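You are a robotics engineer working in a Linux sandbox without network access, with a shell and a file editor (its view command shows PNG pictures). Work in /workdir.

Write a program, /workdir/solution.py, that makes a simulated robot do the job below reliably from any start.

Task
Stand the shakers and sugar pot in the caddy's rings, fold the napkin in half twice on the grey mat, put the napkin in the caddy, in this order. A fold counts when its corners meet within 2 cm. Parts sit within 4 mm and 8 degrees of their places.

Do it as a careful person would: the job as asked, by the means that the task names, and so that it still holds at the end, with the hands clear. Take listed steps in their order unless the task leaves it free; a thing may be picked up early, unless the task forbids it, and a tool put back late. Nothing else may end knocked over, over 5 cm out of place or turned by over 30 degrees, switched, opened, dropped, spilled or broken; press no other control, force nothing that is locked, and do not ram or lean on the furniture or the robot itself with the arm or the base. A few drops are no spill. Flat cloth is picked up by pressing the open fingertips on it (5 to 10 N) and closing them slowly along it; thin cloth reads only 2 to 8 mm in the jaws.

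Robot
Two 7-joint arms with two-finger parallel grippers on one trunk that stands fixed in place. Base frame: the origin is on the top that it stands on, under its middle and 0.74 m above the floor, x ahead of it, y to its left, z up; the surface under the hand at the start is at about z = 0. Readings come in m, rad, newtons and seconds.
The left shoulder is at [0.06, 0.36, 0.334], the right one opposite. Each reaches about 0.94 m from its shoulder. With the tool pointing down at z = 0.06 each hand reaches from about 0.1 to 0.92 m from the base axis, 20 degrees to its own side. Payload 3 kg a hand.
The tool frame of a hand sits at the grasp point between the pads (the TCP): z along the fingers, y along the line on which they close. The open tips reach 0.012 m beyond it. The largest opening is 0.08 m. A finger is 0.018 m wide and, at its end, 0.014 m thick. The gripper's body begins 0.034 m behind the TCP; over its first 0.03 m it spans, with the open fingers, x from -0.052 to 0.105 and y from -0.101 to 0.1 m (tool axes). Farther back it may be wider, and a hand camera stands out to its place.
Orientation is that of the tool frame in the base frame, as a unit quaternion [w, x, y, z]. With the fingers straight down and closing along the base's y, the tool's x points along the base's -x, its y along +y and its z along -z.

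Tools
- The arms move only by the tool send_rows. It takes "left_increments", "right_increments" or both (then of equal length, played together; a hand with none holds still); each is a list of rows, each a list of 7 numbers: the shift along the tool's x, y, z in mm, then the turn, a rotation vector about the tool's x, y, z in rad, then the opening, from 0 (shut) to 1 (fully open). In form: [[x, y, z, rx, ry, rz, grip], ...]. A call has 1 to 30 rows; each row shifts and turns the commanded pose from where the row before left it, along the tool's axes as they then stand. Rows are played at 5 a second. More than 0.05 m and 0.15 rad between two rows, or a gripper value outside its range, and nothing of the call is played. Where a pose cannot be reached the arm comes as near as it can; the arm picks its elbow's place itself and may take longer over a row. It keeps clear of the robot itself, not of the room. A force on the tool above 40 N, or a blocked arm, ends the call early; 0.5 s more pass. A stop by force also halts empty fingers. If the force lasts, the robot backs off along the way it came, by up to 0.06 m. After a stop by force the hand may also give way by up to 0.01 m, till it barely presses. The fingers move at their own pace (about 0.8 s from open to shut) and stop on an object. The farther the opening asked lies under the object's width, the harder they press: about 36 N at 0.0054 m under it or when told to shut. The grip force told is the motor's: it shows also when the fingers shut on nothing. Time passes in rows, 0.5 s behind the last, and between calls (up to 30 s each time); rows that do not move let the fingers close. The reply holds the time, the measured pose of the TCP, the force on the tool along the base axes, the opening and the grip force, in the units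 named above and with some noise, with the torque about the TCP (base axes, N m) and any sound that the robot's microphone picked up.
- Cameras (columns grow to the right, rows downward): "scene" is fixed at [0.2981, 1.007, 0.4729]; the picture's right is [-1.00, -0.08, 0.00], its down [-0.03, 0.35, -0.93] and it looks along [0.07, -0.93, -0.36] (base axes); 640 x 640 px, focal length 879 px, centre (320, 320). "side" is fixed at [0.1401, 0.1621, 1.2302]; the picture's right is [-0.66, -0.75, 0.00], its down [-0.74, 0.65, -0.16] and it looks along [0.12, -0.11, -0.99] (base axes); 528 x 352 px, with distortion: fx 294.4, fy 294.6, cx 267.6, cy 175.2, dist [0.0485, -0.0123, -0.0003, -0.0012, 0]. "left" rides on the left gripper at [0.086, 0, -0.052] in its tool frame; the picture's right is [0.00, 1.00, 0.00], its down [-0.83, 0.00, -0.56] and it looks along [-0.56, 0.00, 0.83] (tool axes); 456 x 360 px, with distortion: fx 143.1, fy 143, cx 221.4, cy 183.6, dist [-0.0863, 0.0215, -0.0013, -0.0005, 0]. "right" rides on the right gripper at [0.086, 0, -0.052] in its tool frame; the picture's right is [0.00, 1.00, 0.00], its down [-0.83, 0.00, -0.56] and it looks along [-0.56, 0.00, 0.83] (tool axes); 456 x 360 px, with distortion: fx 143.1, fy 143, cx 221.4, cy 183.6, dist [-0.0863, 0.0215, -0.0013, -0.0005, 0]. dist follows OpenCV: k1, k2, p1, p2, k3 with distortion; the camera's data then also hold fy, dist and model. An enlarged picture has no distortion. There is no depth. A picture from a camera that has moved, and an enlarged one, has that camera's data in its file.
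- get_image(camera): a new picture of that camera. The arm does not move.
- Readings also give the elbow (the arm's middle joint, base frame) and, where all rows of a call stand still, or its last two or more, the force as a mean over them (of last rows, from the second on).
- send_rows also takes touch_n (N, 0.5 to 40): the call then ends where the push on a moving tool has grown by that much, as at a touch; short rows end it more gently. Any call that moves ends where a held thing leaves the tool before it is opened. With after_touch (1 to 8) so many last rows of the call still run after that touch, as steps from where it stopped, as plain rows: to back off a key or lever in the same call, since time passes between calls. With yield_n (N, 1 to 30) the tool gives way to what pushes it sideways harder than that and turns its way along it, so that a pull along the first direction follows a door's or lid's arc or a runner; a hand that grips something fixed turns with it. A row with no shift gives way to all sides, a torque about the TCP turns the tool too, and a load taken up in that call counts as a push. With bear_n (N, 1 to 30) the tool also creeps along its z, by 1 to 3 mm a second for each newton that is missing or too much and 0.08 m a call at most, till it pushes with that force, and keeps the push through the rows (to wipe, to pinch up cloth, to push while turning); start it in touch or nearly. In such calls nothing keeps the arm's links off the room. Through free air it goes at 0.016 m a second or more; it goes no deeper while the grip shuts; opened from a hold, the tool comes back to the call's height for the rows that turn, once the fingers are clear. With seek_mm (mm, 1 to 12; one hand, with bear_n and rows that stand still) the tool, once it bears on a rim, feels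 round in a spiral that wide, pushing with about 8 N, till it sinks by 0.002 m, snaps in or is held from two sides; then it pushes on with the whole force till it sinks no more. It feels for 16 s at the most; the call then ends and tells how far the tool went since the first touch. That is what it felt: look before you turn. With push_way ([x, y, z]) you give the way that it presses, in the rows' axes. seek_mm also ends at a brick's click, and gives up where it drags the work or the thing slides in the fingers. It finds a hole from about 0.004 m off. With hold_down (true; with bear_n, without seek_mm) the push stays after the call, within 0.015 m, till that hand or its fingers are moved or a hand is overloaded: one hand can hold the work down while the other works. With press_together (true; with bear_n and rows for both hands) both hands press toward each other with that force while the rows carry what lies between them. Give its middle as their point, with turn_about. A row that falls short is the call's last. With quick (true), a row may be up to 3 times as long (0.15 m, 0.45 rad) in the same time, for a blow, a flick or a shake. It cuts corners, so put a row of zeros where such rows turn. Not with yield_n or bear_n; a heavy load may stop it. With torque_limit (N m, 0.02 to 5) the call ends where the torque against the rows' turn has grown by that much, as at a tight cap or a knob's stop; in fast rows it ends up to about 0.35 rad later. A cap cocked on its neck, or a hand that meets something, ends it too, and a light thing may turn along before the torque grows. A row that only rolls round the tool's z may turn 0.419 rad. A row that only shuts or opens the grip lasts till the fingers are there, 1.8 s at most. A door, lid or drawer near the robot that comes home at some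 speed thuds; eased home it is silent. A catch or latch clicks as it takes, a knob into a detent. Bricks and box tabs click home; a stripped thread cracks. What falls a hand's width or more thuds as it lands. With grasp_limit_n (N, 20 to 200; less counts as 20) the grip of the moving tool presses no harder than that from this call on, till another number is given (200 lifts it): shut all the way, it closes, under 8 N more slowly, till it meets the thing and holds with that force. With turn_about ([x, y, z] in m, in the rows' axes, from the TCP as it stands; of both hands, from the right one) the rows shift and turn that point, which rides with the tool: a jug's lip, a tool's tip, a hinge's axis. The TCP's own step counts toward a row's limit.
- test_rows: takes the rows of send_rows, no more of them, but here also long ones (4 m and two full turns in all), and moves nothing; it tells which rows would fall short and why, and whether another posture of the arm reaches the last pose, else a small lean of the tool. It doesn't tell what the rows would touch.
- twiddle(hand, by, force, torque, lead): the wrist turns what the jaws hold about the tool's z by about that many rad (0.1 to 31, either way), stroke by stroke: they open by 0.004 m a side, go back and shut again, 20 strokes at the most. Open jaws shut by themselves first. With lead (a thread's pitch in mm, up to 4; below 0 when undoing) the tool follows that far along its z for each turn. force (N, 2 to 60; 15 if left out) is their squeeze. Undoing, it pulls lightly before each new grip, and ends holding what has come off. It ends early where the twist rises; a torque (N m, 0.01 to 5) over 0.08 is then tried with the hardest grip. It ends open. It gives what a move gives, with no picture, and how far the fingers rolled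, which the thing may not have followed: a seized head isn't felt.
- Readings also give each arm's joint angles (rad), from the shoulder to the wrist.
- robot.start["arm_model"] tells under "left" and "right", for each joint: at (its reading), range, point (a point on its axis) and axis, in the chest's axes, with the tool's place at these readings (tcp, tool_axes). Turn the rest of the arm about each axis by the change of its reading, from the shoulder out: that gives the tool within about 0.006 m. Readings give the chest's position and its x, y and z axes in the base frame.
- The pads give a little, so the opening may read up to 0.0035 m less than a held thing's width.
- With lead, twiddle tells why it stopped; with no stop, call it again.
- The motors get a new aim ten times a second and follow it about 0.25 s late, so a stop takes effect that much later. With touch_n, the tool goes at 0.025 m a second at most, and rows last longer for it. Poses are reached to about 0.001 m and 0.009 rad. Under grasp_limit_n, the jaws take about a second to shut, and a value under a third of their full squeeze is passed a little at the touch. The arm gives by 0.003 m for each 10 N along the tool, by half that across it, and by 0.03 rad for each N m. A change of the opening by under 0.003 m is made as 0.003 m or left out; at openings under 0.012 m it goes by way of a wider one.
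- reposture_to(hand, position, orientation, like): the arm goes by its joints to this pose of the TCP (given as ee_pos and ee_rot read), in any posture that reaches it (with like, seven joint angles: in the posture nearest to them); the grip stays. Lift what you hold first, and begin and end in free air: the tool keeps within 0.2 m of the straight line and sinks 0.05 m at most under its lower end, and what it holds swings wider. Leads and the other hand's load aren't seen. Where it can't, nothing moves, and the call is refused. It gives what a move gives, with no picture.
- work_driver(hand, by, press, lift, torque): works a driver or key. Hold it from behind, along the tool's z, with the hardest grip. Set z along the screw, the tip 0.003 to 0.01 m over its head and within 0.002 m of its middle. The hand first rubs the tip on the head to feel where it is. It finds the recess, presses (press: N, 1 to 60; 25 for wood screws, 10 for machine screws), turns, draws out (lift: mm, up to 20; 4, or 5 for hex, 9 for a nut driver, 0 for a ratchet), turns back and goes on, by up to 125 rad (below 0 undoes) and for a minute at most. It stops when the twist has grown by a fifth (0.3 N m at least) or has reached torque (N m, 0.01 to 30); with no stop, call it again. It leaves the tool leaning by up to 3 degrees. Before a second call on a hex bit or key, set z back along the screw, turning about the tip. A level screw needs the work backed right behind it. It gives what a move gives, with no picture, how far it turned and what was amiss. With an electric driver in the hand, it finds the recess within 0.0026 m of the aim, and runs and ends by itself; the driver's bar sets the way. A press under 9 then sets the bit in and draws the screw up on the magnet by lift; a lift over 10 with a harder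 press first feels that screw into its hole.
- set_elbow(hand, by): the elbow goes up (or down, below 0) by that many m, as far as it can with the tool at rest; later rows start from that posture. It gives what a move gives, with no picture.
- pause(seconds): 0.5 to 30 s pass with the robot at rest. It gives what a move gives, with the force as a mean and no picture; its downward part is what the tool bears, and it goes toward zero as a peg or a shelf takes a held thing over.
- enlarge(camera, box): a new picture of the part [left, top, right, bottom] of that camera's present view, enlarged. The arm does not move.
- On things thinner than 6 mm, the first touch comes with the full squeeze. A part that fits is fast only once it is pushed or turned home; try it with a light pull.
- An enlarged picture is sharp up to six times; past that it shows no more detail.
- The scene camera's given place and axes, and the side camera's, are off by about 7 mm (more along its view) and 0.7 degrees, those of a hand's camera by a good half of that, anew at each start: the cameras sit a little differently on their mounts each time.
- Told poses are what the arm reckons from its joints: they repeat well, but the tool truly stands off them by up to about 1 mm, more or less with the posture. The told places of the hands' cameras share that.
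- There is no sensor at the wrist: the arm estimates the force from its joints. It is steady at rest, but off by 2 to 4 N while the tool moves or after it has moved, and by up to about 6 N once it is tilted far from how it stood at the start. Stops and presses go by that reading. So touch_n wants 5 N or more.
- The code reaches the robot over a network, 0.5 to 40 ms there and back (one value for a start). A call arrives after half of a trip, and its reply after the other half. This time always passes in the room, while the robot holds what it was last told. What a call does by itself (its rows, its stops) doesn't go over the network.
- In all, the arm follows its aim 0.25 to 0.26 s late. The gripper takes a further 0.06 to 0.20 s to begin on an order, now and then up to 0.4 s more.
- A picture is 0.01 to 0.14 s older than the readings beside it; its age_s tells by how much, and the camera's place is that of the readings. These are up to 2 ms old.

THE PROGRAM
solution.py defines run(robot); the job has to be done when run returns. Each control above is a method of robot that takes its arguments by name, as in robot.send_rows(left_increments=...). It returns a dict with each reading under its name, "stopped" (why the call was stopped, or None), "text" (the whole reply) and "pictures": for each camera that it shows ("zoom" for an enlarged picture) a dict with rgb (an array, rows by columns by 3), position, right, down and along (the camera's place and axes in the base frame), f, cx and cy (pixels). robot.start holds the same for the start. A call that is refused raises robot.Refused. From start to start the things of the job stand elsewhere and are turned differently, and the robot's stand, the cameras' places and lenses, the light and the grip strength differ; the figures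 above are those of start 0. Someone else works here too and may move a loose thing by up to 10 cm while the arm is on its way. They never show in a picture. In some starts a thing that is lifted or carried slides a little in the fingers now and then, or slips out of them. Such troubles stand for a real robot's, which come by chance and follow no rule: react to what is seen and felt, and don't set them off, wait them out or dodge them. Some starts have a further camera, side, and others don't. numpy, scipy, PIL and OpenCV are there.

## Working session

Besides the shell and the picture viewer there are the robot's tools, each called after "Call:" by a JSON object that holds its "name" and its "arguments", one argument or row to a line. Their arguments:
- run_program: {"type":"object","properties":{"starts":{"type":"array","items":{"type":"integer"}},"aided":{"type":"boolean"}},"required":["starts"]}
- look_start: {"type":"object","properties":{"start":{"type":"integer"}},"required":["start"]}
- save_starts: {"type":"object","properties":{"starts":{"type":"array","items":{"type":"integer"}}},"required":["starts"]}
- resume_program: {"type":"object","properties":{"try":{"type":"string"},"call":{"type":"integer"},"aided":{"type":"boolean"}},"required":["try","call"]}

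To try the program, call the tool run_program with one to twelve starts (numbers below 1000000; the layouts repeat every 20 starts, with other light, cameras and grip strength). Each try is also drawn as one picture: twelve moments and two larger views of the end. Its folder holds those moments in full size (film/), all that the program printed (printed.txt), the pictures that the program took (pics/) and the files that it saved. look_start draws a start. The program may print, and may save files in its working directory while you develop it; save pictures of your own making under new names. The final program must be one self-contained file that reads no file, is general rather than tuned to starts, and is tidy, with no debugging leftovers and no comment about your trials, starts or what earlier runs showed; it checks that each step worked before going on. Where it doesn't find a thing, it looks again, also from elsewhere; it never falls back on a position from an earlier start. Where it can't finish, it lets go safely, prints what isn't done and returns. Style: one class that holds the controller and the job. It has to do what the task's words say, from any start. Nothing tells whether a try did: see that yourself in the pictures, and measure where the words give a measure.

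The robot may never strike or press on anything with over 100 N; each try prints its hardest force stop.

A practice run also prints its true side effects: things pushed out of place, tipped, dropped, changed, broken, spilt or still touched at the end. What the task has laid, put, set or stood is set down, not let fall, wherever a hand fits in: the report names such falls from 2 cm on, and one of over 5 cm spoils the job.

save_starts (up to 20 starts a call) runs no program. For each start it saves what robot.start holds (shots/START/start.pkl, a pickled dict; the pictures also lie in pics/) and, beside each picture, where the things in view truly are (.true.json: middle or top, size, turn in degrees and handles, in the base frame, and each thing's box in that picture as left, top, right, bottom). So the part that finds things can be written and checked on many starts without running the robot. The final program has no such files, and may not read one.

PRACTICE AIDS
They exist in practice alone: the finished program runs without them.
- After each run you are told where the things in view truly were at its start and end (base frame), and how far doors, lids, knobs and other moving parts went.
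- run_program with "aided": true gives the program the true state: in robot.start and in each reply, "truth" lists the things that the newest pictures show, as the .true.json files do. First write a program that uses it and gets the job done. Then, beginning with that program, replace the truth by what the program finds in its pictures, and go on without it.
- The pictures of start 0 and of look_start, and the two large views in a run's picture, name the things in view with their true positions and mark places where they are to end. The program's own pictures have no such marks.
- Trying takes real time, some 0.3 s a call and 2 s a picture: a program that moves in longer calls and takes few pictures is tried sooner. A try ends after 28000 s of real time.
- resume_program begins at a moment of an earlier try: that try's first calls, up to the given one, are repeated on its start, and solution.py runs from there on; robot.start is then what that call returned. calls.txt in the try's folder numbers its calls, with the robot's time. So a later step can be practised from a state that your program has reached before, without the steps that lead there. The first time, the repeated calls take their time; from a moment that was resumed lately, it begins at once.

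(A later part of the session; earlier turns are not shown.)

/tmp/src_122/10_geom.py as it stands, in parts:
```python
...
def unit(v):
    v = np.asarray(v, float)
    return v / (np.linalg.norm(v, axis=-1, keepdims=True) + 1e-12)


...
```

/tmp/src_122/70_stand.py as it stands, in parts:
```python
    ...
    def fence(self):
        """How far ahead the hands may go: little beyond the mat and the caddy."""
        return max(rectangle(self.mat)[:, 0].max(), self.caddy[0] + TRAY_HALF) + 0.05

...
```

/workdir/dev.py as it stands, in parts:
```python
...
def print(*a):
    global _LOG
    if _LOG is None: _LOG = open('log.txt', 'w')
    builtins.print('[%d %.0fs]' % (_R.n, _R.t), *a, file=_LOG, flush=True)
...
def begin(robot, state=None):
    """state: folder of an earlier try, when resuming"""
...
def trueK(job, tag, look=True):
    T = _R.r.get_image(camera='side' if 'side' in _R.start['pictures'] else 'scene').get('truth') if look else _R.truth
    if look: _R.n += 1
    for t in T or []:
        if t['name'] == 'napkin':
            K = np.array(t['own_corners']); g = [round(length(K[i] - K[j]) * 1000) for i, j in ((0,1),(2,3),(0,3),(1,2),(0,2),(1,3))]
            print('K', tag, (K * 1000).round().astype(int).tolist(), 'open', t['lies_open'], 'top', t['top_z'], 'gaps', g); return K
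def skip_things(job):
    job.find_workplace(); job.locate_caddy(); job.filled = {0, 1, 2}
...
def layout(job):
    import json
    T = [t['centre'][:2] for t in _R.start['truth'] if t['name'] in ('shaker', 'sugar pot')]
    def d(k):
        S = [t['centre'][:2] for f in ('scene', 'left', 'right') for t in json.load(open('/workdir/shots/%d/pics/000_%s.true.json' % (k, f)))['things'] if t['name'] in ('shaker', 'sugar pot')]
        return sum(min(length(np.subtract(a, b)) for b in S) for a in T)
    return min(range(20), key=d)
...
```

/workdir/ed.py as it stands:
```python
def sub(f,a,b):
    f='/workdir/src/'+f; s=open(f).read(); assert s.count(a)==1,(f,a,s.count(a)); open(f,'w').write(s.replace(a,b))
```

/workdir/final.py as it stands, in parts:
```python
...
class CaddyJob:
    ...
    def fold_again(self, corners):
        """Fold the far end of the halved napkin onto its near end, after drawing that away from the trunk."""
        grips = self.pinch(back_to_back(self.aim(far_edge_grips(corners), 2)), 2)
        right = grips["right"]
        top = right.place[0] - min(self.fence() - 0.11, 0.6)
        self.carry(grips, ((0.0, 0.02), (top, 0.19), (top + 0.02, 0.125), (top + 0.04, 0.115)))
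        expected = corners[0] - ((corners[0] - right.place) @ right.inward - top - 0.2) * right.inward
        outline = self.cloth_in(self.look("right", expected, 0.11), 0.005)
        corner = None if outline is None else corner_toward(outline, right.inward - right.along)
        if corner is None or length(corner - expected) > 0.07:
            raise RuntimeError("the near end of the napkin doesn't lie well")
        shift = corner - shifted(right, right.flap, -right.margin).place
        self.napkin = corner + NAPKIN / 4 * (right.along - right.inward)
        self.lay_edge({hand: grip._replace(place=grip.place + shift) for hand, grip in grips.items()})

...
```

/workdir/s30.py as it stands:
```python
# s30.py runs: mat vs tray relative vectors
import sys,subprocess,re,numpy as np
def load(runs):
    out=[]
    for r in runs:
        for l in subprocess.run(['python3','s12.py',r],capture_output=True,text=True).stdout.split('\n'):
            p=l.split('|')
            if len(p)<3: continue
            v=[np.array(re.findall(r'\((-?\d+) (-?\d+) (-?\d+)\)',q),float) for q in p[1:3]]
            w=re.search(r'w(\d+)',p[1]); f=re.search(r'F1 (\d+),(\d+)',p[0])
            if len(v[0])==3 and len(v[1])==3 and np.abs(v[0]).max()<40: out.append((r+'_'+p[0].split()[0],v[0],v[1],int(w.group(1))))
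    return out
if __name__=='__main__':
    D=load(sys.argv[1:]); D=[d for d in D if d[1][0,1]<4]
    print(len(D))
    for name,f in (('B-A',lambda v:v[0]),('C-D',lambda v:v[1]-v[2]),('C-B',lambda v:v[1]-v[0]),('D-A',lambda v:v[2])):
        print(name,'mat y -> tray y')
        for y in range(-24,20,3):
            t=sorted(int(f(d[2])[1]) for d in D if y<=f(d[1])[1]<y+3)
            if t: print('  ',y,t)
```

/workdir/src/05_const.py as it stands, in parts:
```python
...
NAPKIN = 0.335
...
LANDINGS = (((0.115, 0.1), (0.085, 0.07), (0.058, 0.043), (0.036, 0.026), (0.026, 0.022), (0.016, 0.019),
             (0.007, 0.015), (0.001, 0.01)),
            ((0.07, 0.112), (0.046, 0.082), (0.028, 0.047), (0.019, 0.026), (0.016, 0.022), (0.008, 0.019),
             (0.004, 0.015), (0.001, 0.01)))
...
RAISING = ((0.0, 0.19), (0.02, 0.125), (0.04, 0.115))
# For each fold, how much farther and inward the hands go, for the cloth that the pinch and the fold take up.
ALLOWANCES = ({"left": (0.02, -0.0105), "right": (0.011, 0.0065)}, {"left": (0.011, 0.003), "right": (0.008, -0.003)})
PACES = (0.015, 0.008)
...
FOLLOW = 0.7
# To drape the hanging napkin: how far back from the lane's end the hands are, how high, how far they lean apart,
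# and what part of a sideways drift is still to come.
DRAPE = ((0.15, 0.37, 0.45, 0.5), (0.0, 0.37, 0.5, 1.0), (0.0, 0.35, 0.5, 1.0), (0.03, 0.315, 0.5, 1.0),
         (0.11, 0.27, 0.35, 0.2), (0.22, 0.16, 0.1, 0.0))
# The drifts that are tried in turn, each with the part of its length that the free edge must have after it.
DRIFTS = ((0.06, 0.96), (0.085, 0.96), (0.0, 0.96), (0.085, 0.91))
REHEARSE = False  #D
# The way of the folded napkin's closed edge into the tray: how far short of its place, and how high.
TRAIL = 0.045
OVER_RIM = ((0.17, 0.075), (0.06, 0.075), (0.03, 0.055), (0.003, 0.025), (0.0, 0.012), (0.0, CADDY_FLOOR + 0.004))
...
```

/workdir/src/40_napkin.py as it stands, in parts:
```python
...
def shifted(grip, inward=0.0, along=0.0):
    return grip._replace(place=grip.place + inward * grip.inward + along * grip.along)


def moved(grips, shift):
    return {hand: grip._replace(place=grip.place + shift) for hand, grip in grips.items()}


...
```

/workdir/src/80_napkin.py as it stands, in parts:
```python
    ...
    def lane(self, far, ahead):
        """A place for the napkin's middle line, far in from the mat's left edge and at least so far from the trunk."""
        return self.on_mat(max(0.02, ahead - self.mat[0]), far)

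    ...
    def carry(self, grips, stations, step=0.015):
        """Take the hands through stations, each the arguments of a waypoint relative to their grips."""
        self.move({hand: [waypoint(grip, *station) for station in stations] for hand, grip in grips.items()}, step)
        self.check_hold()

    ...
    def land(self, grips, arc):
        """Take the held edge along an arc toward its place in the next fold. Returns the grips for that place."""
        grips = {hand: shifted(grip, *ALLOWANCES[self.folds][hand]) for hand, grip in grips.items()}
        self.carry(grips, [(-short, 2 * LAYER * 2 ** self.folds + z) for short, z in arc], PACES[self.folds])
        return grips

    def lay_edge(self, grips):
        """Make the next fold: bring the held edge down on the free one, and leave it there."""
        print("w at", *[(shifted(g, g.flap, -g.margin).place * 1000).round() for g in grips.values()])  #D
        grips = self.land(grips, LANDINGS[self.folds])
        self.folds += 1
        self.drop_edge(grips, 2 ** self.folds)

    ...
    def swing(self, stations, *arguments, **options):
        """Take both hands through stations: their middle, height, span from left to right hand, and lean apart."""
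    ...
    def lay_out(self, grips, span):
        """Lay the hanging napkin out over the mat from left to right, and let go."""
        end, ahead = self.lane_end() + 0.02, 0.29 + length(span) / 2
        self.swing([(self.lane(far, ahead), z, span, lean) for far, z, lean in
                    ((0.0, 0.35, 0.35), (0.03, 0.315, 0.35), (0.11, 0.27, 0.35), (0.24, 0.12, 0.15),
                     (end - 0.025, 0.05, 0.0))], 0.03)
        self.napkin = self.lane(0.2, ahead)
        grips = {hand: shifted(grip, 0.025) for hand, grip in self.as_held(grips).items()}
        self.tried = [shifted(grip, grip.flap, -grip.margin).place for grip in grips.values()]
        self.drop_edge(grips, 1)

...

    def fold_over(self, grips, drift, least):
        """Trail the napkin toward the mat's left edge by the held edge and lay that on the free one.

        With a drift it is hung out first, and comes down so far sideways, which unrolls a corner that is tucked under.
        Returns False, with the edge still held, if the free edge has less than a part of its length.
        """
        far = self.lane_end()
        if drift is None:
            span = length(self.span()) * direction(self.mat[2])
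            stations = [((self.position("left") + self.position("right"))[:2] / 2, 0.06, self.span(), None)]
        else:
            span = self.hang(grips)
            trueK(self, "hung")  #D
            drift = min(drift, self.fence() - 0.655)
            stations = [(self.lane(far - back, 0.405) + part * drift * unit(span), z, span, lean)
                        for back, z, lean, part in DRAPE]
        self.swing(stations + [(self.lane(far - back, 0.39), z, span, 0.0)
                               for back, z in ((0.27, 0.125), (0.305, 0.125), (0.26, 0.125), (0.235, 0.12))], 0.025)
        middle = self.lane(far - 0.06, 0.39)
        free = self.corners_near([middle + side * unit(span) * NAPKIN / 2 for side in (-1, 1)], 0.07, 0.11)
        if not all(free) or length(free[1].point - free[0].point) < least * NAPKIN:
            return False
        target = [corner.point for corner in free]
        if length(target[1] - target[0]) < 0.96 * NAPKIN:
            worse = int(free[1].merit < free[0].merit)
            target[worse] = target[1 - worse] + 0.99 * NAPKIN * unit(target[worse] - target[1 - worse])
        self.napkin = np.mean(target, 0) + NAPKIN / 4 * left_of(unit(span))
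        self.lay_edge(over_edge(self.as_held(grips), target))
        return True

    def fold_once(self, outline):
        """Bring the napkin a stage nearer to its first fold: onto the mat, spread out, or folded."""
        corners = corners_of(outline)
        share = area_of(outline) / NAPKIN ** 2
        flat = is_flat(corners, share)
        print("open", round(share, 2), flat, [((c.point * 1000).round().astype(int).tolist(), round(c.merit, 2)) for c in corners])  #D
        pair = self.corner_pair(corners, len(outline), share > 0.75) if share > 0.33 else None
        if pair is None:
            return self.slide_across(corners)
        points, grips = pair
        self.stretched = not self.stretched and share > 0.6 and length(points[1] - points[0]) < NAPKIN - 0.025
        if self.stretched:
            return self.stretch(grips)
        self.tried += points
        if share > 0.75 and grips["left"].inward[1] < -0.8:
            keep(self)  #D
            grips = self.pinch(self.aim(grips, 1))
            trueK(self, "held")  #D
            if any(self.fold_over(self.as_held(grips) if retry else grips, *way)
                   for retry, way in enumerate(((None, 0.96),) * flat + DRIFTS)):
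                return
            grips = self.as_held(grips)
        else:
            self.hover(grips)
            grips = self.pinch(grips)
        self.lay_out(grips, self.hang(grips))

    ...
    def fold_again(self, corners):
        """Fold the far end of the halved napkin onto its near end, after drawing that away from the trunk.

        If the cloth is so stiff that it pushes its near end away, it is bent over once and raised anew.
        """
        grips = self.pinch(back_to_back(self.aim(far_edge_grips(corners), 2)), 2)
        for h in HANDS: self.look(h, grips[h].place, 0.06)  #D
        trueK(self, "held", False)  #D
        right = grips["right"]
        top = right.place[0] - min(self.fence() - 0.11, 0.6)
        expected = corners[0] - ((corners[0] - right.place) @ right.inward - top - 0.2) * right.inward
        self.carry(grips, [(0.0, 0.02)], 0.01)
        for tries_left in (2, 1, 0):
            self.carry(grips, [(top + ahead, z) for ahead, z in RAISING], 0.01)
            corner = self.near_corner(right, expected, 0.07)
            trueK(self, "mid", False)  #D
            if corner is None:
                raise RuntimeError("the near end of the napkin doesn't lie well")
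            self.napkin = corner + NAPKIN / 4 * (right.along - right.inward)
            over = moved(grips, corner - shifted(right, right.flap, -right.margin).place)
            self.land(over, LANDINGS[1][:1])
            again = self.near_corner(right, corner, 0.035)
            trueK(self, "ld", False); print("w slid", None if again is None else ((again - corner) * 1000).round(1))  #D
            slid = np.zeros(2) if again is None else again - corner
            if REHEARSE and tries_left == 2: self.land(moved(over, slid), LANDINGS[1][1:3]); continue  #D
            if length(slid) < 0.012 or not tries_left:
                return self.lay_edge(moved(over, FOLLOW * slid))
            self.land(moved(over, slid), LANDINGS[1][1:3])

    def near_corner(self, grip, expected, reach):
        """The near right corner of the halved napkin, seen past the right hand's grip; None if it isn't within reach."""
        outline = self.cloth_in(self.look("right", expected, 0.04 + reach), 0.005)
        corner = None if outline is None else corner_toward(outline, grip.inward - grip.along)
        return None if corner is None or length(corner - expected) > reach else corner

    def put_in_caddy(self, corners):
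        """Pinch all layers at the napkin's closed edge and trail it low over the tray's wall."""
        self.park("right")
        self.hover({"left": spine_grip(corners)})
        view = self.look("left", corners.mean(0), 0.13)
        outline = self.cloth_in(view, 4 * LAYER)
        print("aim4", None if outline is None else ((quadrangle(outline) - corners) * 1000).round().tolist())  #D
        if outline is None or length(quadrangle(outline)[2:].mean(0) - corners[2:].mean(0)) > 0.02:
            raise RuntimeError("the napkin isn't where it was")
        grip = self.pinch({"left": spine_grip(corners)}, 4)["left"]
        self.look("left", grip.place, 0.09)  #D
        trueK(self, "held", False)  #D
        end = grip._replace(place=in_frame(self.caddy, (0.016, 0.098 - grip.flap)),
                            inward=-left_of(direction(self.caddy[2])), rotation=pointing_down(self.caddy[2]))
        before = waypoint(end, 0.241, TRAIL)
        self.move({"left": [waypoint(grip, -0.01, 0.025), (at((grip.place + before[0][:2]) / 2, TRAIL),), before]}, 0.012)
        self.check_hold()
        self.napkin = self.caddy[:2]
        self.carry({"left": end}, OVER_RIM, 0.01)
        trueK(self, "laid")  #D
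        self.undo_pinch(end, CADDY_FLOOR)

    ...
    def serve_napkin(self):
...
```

View /workdir/v/m.png

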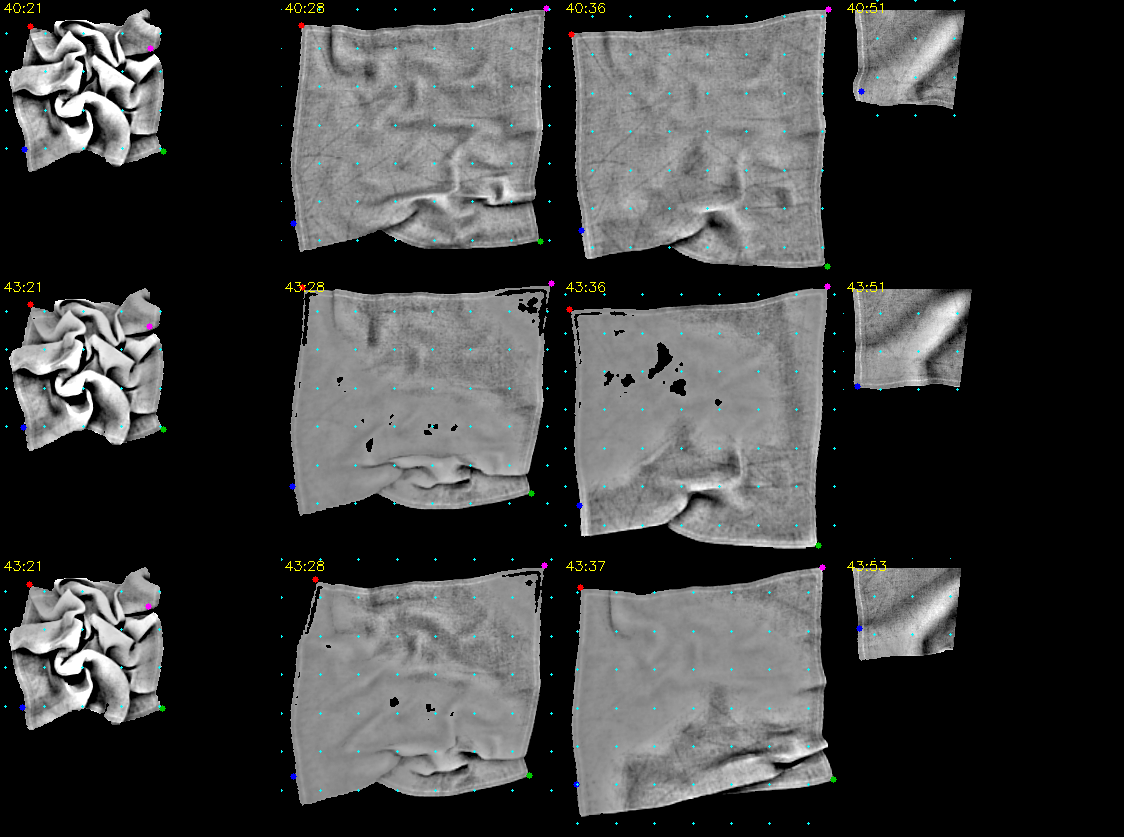

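```bash
cd /workdir && python3 ov.py 3 0.0011 seen0:3 '138_start40' '137_start51' '140_start43' 135_start47 136_start51 && for r in 138_start40 137_start51 135_start47 136_start51; do echo $r; grep -h "K seen0\|K laid\|\] open 0\|Trouble\|K mid" runs/$r/log.txt | cut -c1-150 | sed -n 7,14p; done
```

```text
138_start40
[41 72s] K aimed [[240, -93, 3], [272, -428, 1], [529, -415, 1], [576, -93, 1]] open 0.89 top 0.024 gaps [337, 325, 336, 257, 433, 452]
[44 78s] K held [[245, -118, 19], [272, -428, 1], [529, -415, 1], [562, -110, 13]] open 0.83 top 0.026 gaps [312, 307, 317, 257, 411, 431]
[47 82s] K hung [[252, -27, 354], [275, -44, 52], [553, -23, 45], [585, -16, 360]] open 0.09 top 0.372 gaps [303, 317, 333, 279, 431, 438]
[51 91s] K mid [[251, -82, 111], [263, -275, 1], [570, -274, 1], [580, -76, 109]] open 0.6 top 0.121 gaps [222, 226, 329, 307, 388, 390]
[54 95s] K hung [[252, -24, 354], [274, -37, 51], [552, -44, 47], [586, -17, 360]] open 0.09 top 0.371 gaps [304, 316, 334, 278, 430, 440]
[58 104s] K mid [[251, -82, 111], [270, -279, 1], [579, -268, 1], [581, -76, 110]] open 0.6 top 0.122 gaps [226, 221, 330, 309, 393, 387]
[61 108s] K hung [[252, -26, 356], [272, -35, 53], [548, -40, 48], [586, -16, 360]] open 0.09 top 0.373 gaps [304, 315, 334, 276, 427, 440]
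[65 116s] K mid [[251, -81, 111], [272, -282, 1], [582, -268, 1], [581, -77, 109]] open 0.6 top 0.121 gaps [230, 219, 330, 310, 396, 386]
137_start51
[41 74s] K aimed [[236, -89, 1], [274, -424, 1], [528, -400, 1], [565, -85, 2]] open 0.89 top 0.021 gaps [337, 317, 329, 255, 427, 447]
[44 80s] K held [[241, -114, 19], [274, -424, 1], [528, -397, 1], [556, -102, 17]] open 0.81 top 0.027 gaps [312, 297, 315, 255, 403, 428]
[47 84s] K hung [[251, -30, 355], [275, -57, 52], [558, -27, 45], [585, -20, 367]] open 0.08 top 0.372 gaps [305, 323, 334, 285, 436, 444]
[51 93s] K mid [[251, -85, 110], [266, -273, 1], [541, -266, 1], [583, -77, 116]] open 0.58 top 0.121 gaps [218, 225, 332, 275, 359, 390]
[54 97s] K hung [[250, -32, 354], [275, -57, 50], [549, -29, 47], [585, -19, 367]] open 0.07 top 0.371 gaps [306, 322, 336, 275, 429, 445]
[58 105s] K mid [[252, -84, 109], [268, -279, 1], [570, -274, 1], [584, -80, 115]] open 0.6 top 0.121 gaps [223, 225, 332, 302, 386, 390]
[63 115s] K laid [[249, -345, 9], [265, -47, 1], [597, -47, 6], [585, -334, 13]] open 0.92 top 0.019 gaps [299, 287, 336, 332, 458, 430]
[77 154s] K seen0 [[254, -383, 10], [263, -51, 1], [596, -49, 6], [587, -382, 6]] open 0.97 top 0.014 gaps [332, 333, 333, 333, 478, 463]
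135_start47
[96 154s] K aimed [[240, -86, 1], [271, -414, 1], [527, -403, 1], [570, -87, 1]] open 0.88 top 0.021 gaps [329, 319, 330, 256, 428, 443]
[99 160s] K held [[243, -113, 17], [271, -415, 1], [527, -402, 1], [560, -102, 14]] open 0.81 top 0.025 gaps [304, 302, 317, 256, 406, 426]
[102 165s] K hung [[251, -30, 354], [274, -44, 52], [567, -31, 48], [581, -12, 365]] open 0.08 top 0.372 gaps [303, 318, 331, 293, 440, 440]
[106 173s] K mid [[251, -84, 109], [266, -279, 1], [533, -262, 1], [579, -74, 111]] open 0.59 top 0.121 gaps [223, 223, 328, 268, 351, 390]
[109 177s] K hung [[250, -29, 354], [275, -32, 52], [557, -30, 47], [583, -12, 364]] open 0.08 top 0.372 gaps [303, 319, 334, 282, 434, 439]
[113 185s] K mid [[250, -84, 109], [266, -276, 1], [536, -263, 1], [580, -73, 111]] open 0.58 top 0.121 gaps [221, 224, 330, 270, 354, 390]
[118 194s] K laid [[250, -345, 8], [266, -43, 1], [600, -45, 1], [582, -329, 6]] open 0.92 top 0.02 gaps [303, 285, 332, 334, 461, 426]
[132 237s] K seen0 [[252, -376, 10], [266, -44, 1], [601, -47, 1], [585, -379, 7]] open 0.97 top 0.014 gaps [332, 332, 333, 335, 480, 463]
136_start51
[41 72s] K aimed [[240, -80, 3], [270, -419, 1], [524, -400, 1], [569, -84, 1]] open 0.9 top 0.02 gaps [340, 319, 329, 255, 428, 449]
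[44 78s] K held [[243, -109, 16], [268, -416, 1], [523, -399, 1], [560, -102, 17]] open 0.81 top 0.025 gaps [308, 300, 317, 256, 403, 429]
[47 83s] K hung [[250, -34, 353], [274, -34, 52], [554, -22, 48], [583, -17, 366]] open 0.08 top 0.372 gaps [302, 319, 334, 280, 431, 441]
[51 91s] K mid [[250, -88, 106], [265, -277, 1], [535, -265, 1], [581, -78, 114]] open 0.58 top 0.121 gaps [217, 223, 331, 270, 352, 390]
[54 95s] K hung [[250, -34, 353], [272, -41, 52], [558, -35, 47], [584, -17, 366]] open 0.08 top 0.371 gaps [302, 321, 335, 286, 434, 443]
[58 104s] K mid [[251, -87, 107], [266, -276, 1], [535, -262, 1], [579, -74, 113]] open 0.58 top 0.122 gaps [217, 223, 328, 269, 350, 389]
[63 114s] K laid [[250, -349, 5], [265, -45, 1], [599, -47, 1], [583, -333, 10]] open 0.93 top 0.018 gaps [304, 287, 333, 334, 462, 429]
[77 158s] K seen0 [[253, -380, 9], [265, -46, 1], [599, -47, 1], [584, -380, 7]] open 0.97 top 0.014 gaps [334, 333, 331, 334, 480, 462]
```

View /workdir/v/m.png

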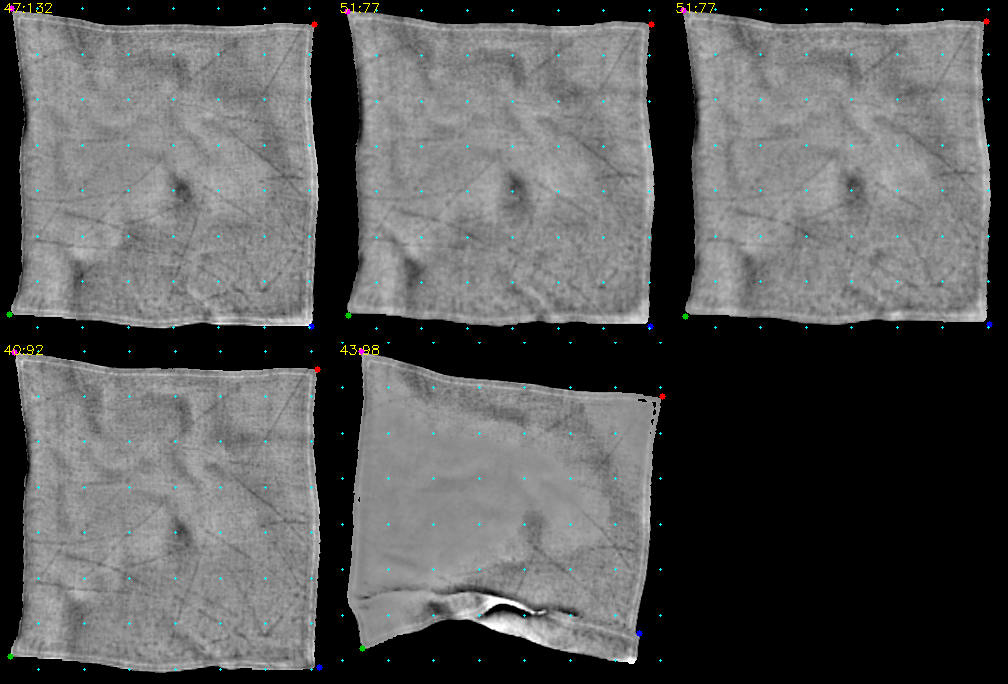

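```bash
cd /workdir && python3 - <<'EOF'
from ed import sub
sub('05_const.py','''ALLOWANCES = ({"left": (0.02, -0.0105), "right": (0.011, 0.0065)}, {"left": (0.011, 0.003), "right": (0.008, -0.003)})''',
'''ALLOWANCES = ({"left": (0.0225, -0.0105), "right": (0.0135, 0.0065)},
              {"left": (0.011, 0.006), "right": (0.008, -0.006)})''')
sub('05_const.py','''# To drape the hanging napkin: how far back from the lane's end the hands are, how high, how far they lean apart,
# and what part of a sideways drift is still to come.
DRAPE = ((0.15, 0.37, 0.45, 0.5), (0.0, 0.37, 0.5, 1.0), (0.0, 0.35, 0.5, 1.0), (0.03, 0.315, 0.5, 1.0),
         (0.11, 0.27, 0.35, 0.2), (0.22, 0.16, 0.1, 0.0))
# The drifts that are tried in turn, each with the part of its length that the free edge must have after it.
DRIFTS = ((0.06, 0.96), (0.085, 0.96), (0.0, 0.96), (0.085, 0.91))
REHEARSE = False  #D
''','''# To trail the hanging napkin face down: how far in from the mat's left edge the hands are, how high, and their lean.
UNFURL = ((0.0, 0.35, 0.35), (0.03, 0.315, 0.35), (0.11, 0.27, 0.35), (0.24, 0.12, 0.15))
# To lift it from there and drape it face up: how far back from the lane's end the hands are, how high, and their lean.
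DRAPE = ((0.05, 0.25, 0.4), (0.0, 0.37, 0.5), (0.0, 0.35, 0.5), (0.03, 0.315, 0.5), (0.11, 0.27, 0.35),
         (0.22, 0.16, 0.1))
CROSS = 0.01  #D
''')
sub('80_napkin.py','''        self.swing([(self.lane(far, ahead), z, span, lean) for far, z, lean in
                    ((0.0, 0.35, 0.35), (0.03, 0.315, 0.35), (0.11, 0.27, 0.35), (0.24, 0.12, 0.15),
                     (end - 0.025, 0.05, 0.0))], 0.03)''','''        self.swing([(self.lane(far, ahead), z, span, lean) for far, z, lean in (*UNFURL, (end - 0.025, 0.05, 0.0))], 0.03)''')
sub('80_napkin.py','''    def fold_over(self, grips, drift, least):''','''    def fold_over(self, grips, flat, least):''')
sub('80_napkin.py','''        With a drift it is hung out first, and comes down so far sideways, which unrolls a corner that is tucked under.
''','''        Unless it lies flat it is hung out and trailed face down first, which lets what is tucked under fall open.
''')
sub('80_napkin.py','''        if drift is None:
            span = length''','''        if flat:
            span = length''')
sub('80_napkin.py','''            drift = min(drift, self.fence() - 0.655)
            stations = [(self.lane(far - back, 0.405) + part * drift * unit(span), z, span, lean)
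                        for back, z, lean, part in DRAPE]
''','''            self.swing([(self.lane(inward, 0.415), z, span, lean) for inward, z, lean in UNFURL], 0.03)
            trueK(self, "unfurled")  #D
            stations = [(self.lane(far - back, 0.405), z, span, lean) for back, z, lean in DRAPE]
            self.swing(stations[:2], 0.025); stations = stations[2:]; trueK(self, "hung2")  #D
''')
sub('80_napkin.py','''enumerate(((None, 0.96),) * flat + DRIFTS)):''','''enumerate([(True, 0.96)] * flat + [(False, 0.96)] * 2 + [(False, 0.91)])):''')
sub('80_napkin.py','''        """Fold the far end of the halved napkin onto its near end, after drawing that away from the trunk.

        If the cloth is so stiff that it pushes its near end away, it is bent over once and raised anew.
        """''','''        """Fold the far end of the halved napkin onto its near end, after drawing that away from the trunk."""''')
s=open('src/80_napkin.py').read()
a=s.index('        self.carry(grips, [(0.0, 0.02)], 0.01)\n'); b=s.index('    def near_corner')
s=s[:a]+'''        self.carry(grips, [(0.0, 0.02)] + [(top + ahead, z) for ahead, z in RAISING], 0.01)
        corner = self.near_corner(right, expected, 0.07)
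        trueK(self, "mid", False)  #D
        if corner is None:
            raise RuntimeError("the near end of the napkin doesn't lie well")
        self.napkin = corner + NAPKIN / 4 * (right.along - right.inward)
        over = moved(grips, corner - shifted(right, right.flap, -right.margin).place)
        self.land(over, LANDINGS[1][:1])
        slid = self.near_corner(right, corner, 0.035)
        trueK(self, "ld", False); print("w slid", None if slid is None else ((slid - corner) * 1000).round(1))  #D
        self.lay_edge(over if slid is None else moved(over, FOLLOW * (slid - corner)))

'''+s[b:]
s=s.replace('self.carry({"left": end}, OVER_RIM, 0.01)','self.carry({"left": end}, OVER_RIM, CROSS)')
open('src/80_napkin.py','w').write(s)
EOF
cat > e.py <<'EOF'
@guarded
def run(robot):
    global CROSS
    job = begin(robot); V = layout(job) % 2; print('VAR', V); CROSS = (0.01, 0.028)[V]
    skip_things(job); job.serve_napkin()
EOF
sh mk.sh; sed -n 170,182p src/80_napkin.py; cat src/60_ctrl.py
```

```text
    def smooth(self, grips, layers):
        """Pin the cloth with one fingertip, a stroke short of the grips, and stroke it out to them with the other."""
        down = [(-STROKE, LAYER * layers + z, 0.0) for z in (0.035, 0.035, 0.02, 0.008, 0.003)]
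        stroke = [(opening / 2 - STROKE, SQUASHED * layers + 0.00025, opening, 0.0055)
                  for opening in (0.0, *np.linspace(0.0, FULL_OPENING, 12), FULL_OPENING)]
        self.attempt(self.carry, grips, down + stroke, 0.02)

    def land(self, grips, arc):
        """Take the held edge along an arc toward its place in the next fold. Returns the grips for that place."""
        grips = {hand: shifted(grip, *ALLOWANCES[self.folds][hand]) for hand, grip in grips.items()}
        self.carry(grips, [(-short, 2 * LAYER * 2 ** self.folds + z) for short, z in arc], PACES[self.folds])
        return grips



class CaddyJob:
    """The controller of the two arms and their cameras, and the steps of the job."""

    def __init__(self, robot):
        self.robot = robot
        self.reading = start = robot.start
        self.opening = {hand: FULL_OPENING for hand in HANDS}
        self.shoulder = {hand: np.add(start["arm_model"][hand]["point"][0], start["chest position"]) for hand in HANDS}
        self.lens = {hand: (start["pictures"][hand], *self.pose(hand)) for hand in HANDS}
        self.mount = {hand: np.zeros(6) for hand in HANDS}
        self.mat = self.caddy = self.napkin = None
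        self.loose, self.held = [], []
        self.filled = set()
        self.folds = 0
        self.tried, self.stretched, self.creased = [], False, False

    # ------------------------------------------------------------ moving

    def position(self, hand):
        return np.array(self.reading[hand + "_ee_pos"])

    def rotation(self, hand):
        return Rotation.from_quat(np.roll(self.reading[hand + "_ee_rot"], -1))

    def width(self, hand):
        return self.reading[hand + "_grip_width"]

    def bearing(self, hand, place):
        """The direction in which a place lies from the hand's shoulder."""
        return heading(place[:2] - self.shoulder[hand][:2])

    def wrist_turn(self, hand, place, yaw):
        """How far the wrist is turned from the middle of its range with the hand's back facing yaw."""
        return wrap(yaw - self.bearing(hand, place) - WRIST_MIDDLE[hand])

    def reaches(self, hand, position, rotation):
        """A quick estimate of whether the arm can take a pose."""
        wrist = backed_off(position, rotation, 0.207) - self.shoulder[hand]
        turn = self.wrist_turn(hand, position, yaw_of(rotation))
        return length(wrist) < 0.79 and length(wrist[:2]) > 0.33 and abs(turn) < WRIST_RANGE

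    def rows_for(self, paths, step, turn):
        """Rows that take hands together through waypoints (position, rotation, opening), and where each row ends.

        None keeps a part of a waypoint as it was.
        """
        now = {hand: (*self.pose(hand), self.opening[hand]) for hand in paths}
        rows, places = ({hand: [] for hand in paths} for _ in range(2))
        for leg in zip(*paths.values()):
            goal = {hand: [old if new is None else new for old, new in zip(now[hand], (*point, None, None))]
                    for hand, point in zip(paths, leg)}
            shift = {hand: goal[hand][0] - now[hand][0] for hand in paths}
            swing = {hand: (now[hand][1].inv() * goal[hand][1]).as_rotvec() for hand in paths}
            count = int(np.ceil(max(max(length(shift[hand]) / step, length(swing[hand]) / turn, 1) for hand in paths)))
            for hand in paths:
                for k, opening in enumerate(np.linspace(now[hand][2], goal[hand][2], count + 1)[1:]):
                    rotation = now[hand][1] * Rotation.from_rotvec(swing[hand] * k / count)
                    rows[hand].append([*rotation.inv().apply(shift[hand]) * 1000 / count, *swing[hand] / count,
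                                       np.clip(opening / FULL_OPENING, 0, 1)])
                    places[hand].append(now[hand][0] + shift[hand] * (k + 1) / count)
            now = goal
        return {hand: np.array(rows[hand]) for hand in paths}, places

    def move(self, paths, step=0.045, turn=0.14, **options):
        """Play waypoints. Returns whether an asked-for touch ended the move; any other stop is an error."""
        rows, places = self.rows_for(paths, step, turn)
        for first in range(0, len(next(iter(rows.values()))), 30):
            part = {hand: rows[hand][first:first + 30] for hand in paths}
            self.reading = self.robot.send_rows(**{hand + "_increments": part[hand].tolist() for hand in paths},
                                                **options)
            self.opening.update({hand: part[hand][-1, 6] * FULL_OPENING for hand in paths})
            stopped = self.reading["stopped"]
            if stopped and "as was asked" in stopped:
                return True
            if stopped:
                raise RuntimeError(stopped)
            if any(length(self.position(hand) - places[hand][first:first + 30][-1]) > 0.012 for hand in paths):
                raise RuntimeError("an arm fell short of its aim")
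        return False

    def route(self, hand, start, end, height):
        """Poses from one to another: up to a height, across with the wrist turning inside its range, and down."""
        shoulder = self.shoulder[hand]
        first, last = (at(position, max(position[2], height)) for position, _ in (start, end))
        yaws = [self.bearing(hand, position) + WRIST_MIDDLE[hand] + self.wrist_turn(hand, position, yaw_of(rotation))
                for position, rotation in (start, end)]
        leans = [Rotation.from_euler("z", -yaw) * rotation for yaw, (_, rotation) in zip(yaws, (start, end))]
        halfway = Rotation.from_euler("z", np.mean(yaws)) * Rotation.concatenate(leans).mean()
        middle = (first + last) / 2 - shoulder
        middle[:2] *= max(1.0, min(0.42, *(length((p - shoulder)[:2]) for p in (first, last))) / length(middle[:2]))
        return [(first, start[1]), (shoulder + middle, halfway), (last, end[1]), end]

    def pose(self, hand):
        return self.position(hand), self.rotation(hand)

    def travel(self, hand, position, rotation, opening=None, height=CLEAR_HEIGHT, step=0.045):
        up, across, *down = self.route(hand, self.pose(hand), (position, rotation), height)
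        self.move({hand: [up, (*across, opening), *down]}, step)

    def lower(self, hand, height, force=6):
        """Go straight down toward a height until the tool or its load touches; whether it did."""
        return self.move({hand: [(at(self.position(hand), height),)]}, touch_n=force)

    def feasible(self, paths):
        rows, _ = self.rows_for(paths, 0.2, 0.6)
        reply = self.robot.test_rows(**{hand + "_increments": rows[hand].tolist() for hand in paths})
        return "fall short" not in reply["text"]

    def set_opening(self, openings, **options):
        self.move({hand: [(None, None, opening)] * 3 for hand, opening in openings.items()}, **options)

    def attempt(self, action, *arguments, **options):
        """Run a step; whether it went through without trouble."""
        try:
            action(*arguments, **options)
        except (RuntimeError, self.robot.Refused) as trouble:
            print(f"Trouble: {trouble}")
            return False
        return True

    def rest(self, hand):
        """Take a hand to its own side and see to it that the elbow stands upright there."""
        outward = 0.6 if hand == "left" else -0.6
        position, rotation = at(self.shoulder[hand][:2] + 0.38 * direction(outward), 0.3), pointing_down(outward)
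        there = (length(self.position(hand) - position) < 0.02
                 or self.attempt(self.travel, hand, position, rotation, FULL_OPENING))
        if not there or np.abs(self.reading[hand + "_joint angles"])[[2, 4]].max() > 0.3:
            turn = self.wrist_turn(hand, position, yaw_of(rotation)) + WRIST_MIDDLE[hand]
            mirror = -1.0 if hand == "left" else 1.0
            self.reading = self.robot.reposture_to(
                hand=hand, position=position.tolist(), orientation=np.roll(rotation.as_quat(), 1).tolist(),
                like=[mirror * self.bearing(hand, position), 0.0, 0.0, 2.4, 0.0, 0.9, -mirror * turn])

    def park(self, hand):
        """Take a hand out of the other's way; if the other bars it, that one goes first."""
        if not self.attempt(self.rest, hand):
            self.rest(OTHER[hand])
            self.rest(hand)

    def park_both(self):
        for hand in sorted(HANDS, key=lambda hand: self.position(hand)[1] * (1 if hand == "right" else -1)):
            self.attempt(self.park, hand)

    # ------------------------------------------------------------ looking

    def look(self, hand, centre, half, top=0.0):
        """An enlarged view, by a hand's camera, of the box round a place on the table."""
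        picture, position, rotation = self.lens[hand]
        points = np.array([at(centre[:2] + half * np.array([x, y]), z)
                           for x in (-1, 0, 1) for y in (-1, 0, 1) for z in (0.0, top)])
        as_at_start = position + (rotation * self.rotation(hand).inv()).apply(points - self.position(hand))
        lens = make_view(picture)
        rays = np.clip((project(lens, as_at_start) - lens["centre"]) / lens["f"], -2, 2)
        square = (rays ** 2).sum(1, keepdims=True)
        pixels = lens["centre"] + lens["f"] * rays * (1 + picture["dist"][0] * square + picture["dist"][1] * square ** 2)
        size = np.array(picture["rgb"].shape[1::-1])
        low = np.clip(pixels.min(0), 0, size - 40)
        box = np.r_[low, np.clip(pixels.max(0), low + 40, size)]
        zoom = self.robot.enlarge(camera=hand, box=box.astype(int).tolist())["pictures"]["zoom"]
        return make_view(zoom, self.mount[hand])

    def look_from_above(self, hand, centre, half, shift=(0.05, 0.0), yaw=0.0, pitch=0.3, top=0.0):
        self.travel(hand, at(centre[:2] + np.array(shift), 0.33), pointing_down(yaw, pitch), FULL_OPENING)
        return self.look(hand, centre, half, top)

    def find_workplace(self):
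        """Find the mat."""
        self.park("left")
        for centre in ((0.4, -0.25), (0.42, -0.15), (0.4, -0.05), (0.4, -0.45), (0.35, 0.1)):
            mat = find_mat(self.look_from_above("right", np.array(centre), 0.45))
            if mat is not None and self.calibrate(mat):
                return
        raise RuntimeError("the mat wasn't found")

    def calibrate(self, mat):
        """Learn from the mat's edges where it is and how the hands' cameras sit on their mounts; whether that worked."""
        pictures = []
        for hand, shift, yaw, pitch in (("right", (0.1, -0.11), 0.0, 0.45), ("right", (0.1, 0.13), 0.0, 0.35),
                                        ("right", (0.05, 0.08), np.pi / 2, 0.45), ("left", (0.02, 0.23), 0.0, 0.3),
                                        ("left", (0.02, 0.13), -np.pi / 2, 0.3)):
            if hand == "left":
                self.park("right")
            view = self.look_from_above(hand, mat, mat[3:] / 2 + 0.05, shift, yaw, pitch)
            pictures.append((hand, view["picture"]))
        self.park("left")
        mat, mount, share = fit_mounts(pictures, mat)
        if share > 0.4:
            self.mat, self.mount = mat, mount
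        return share > 0.4
```

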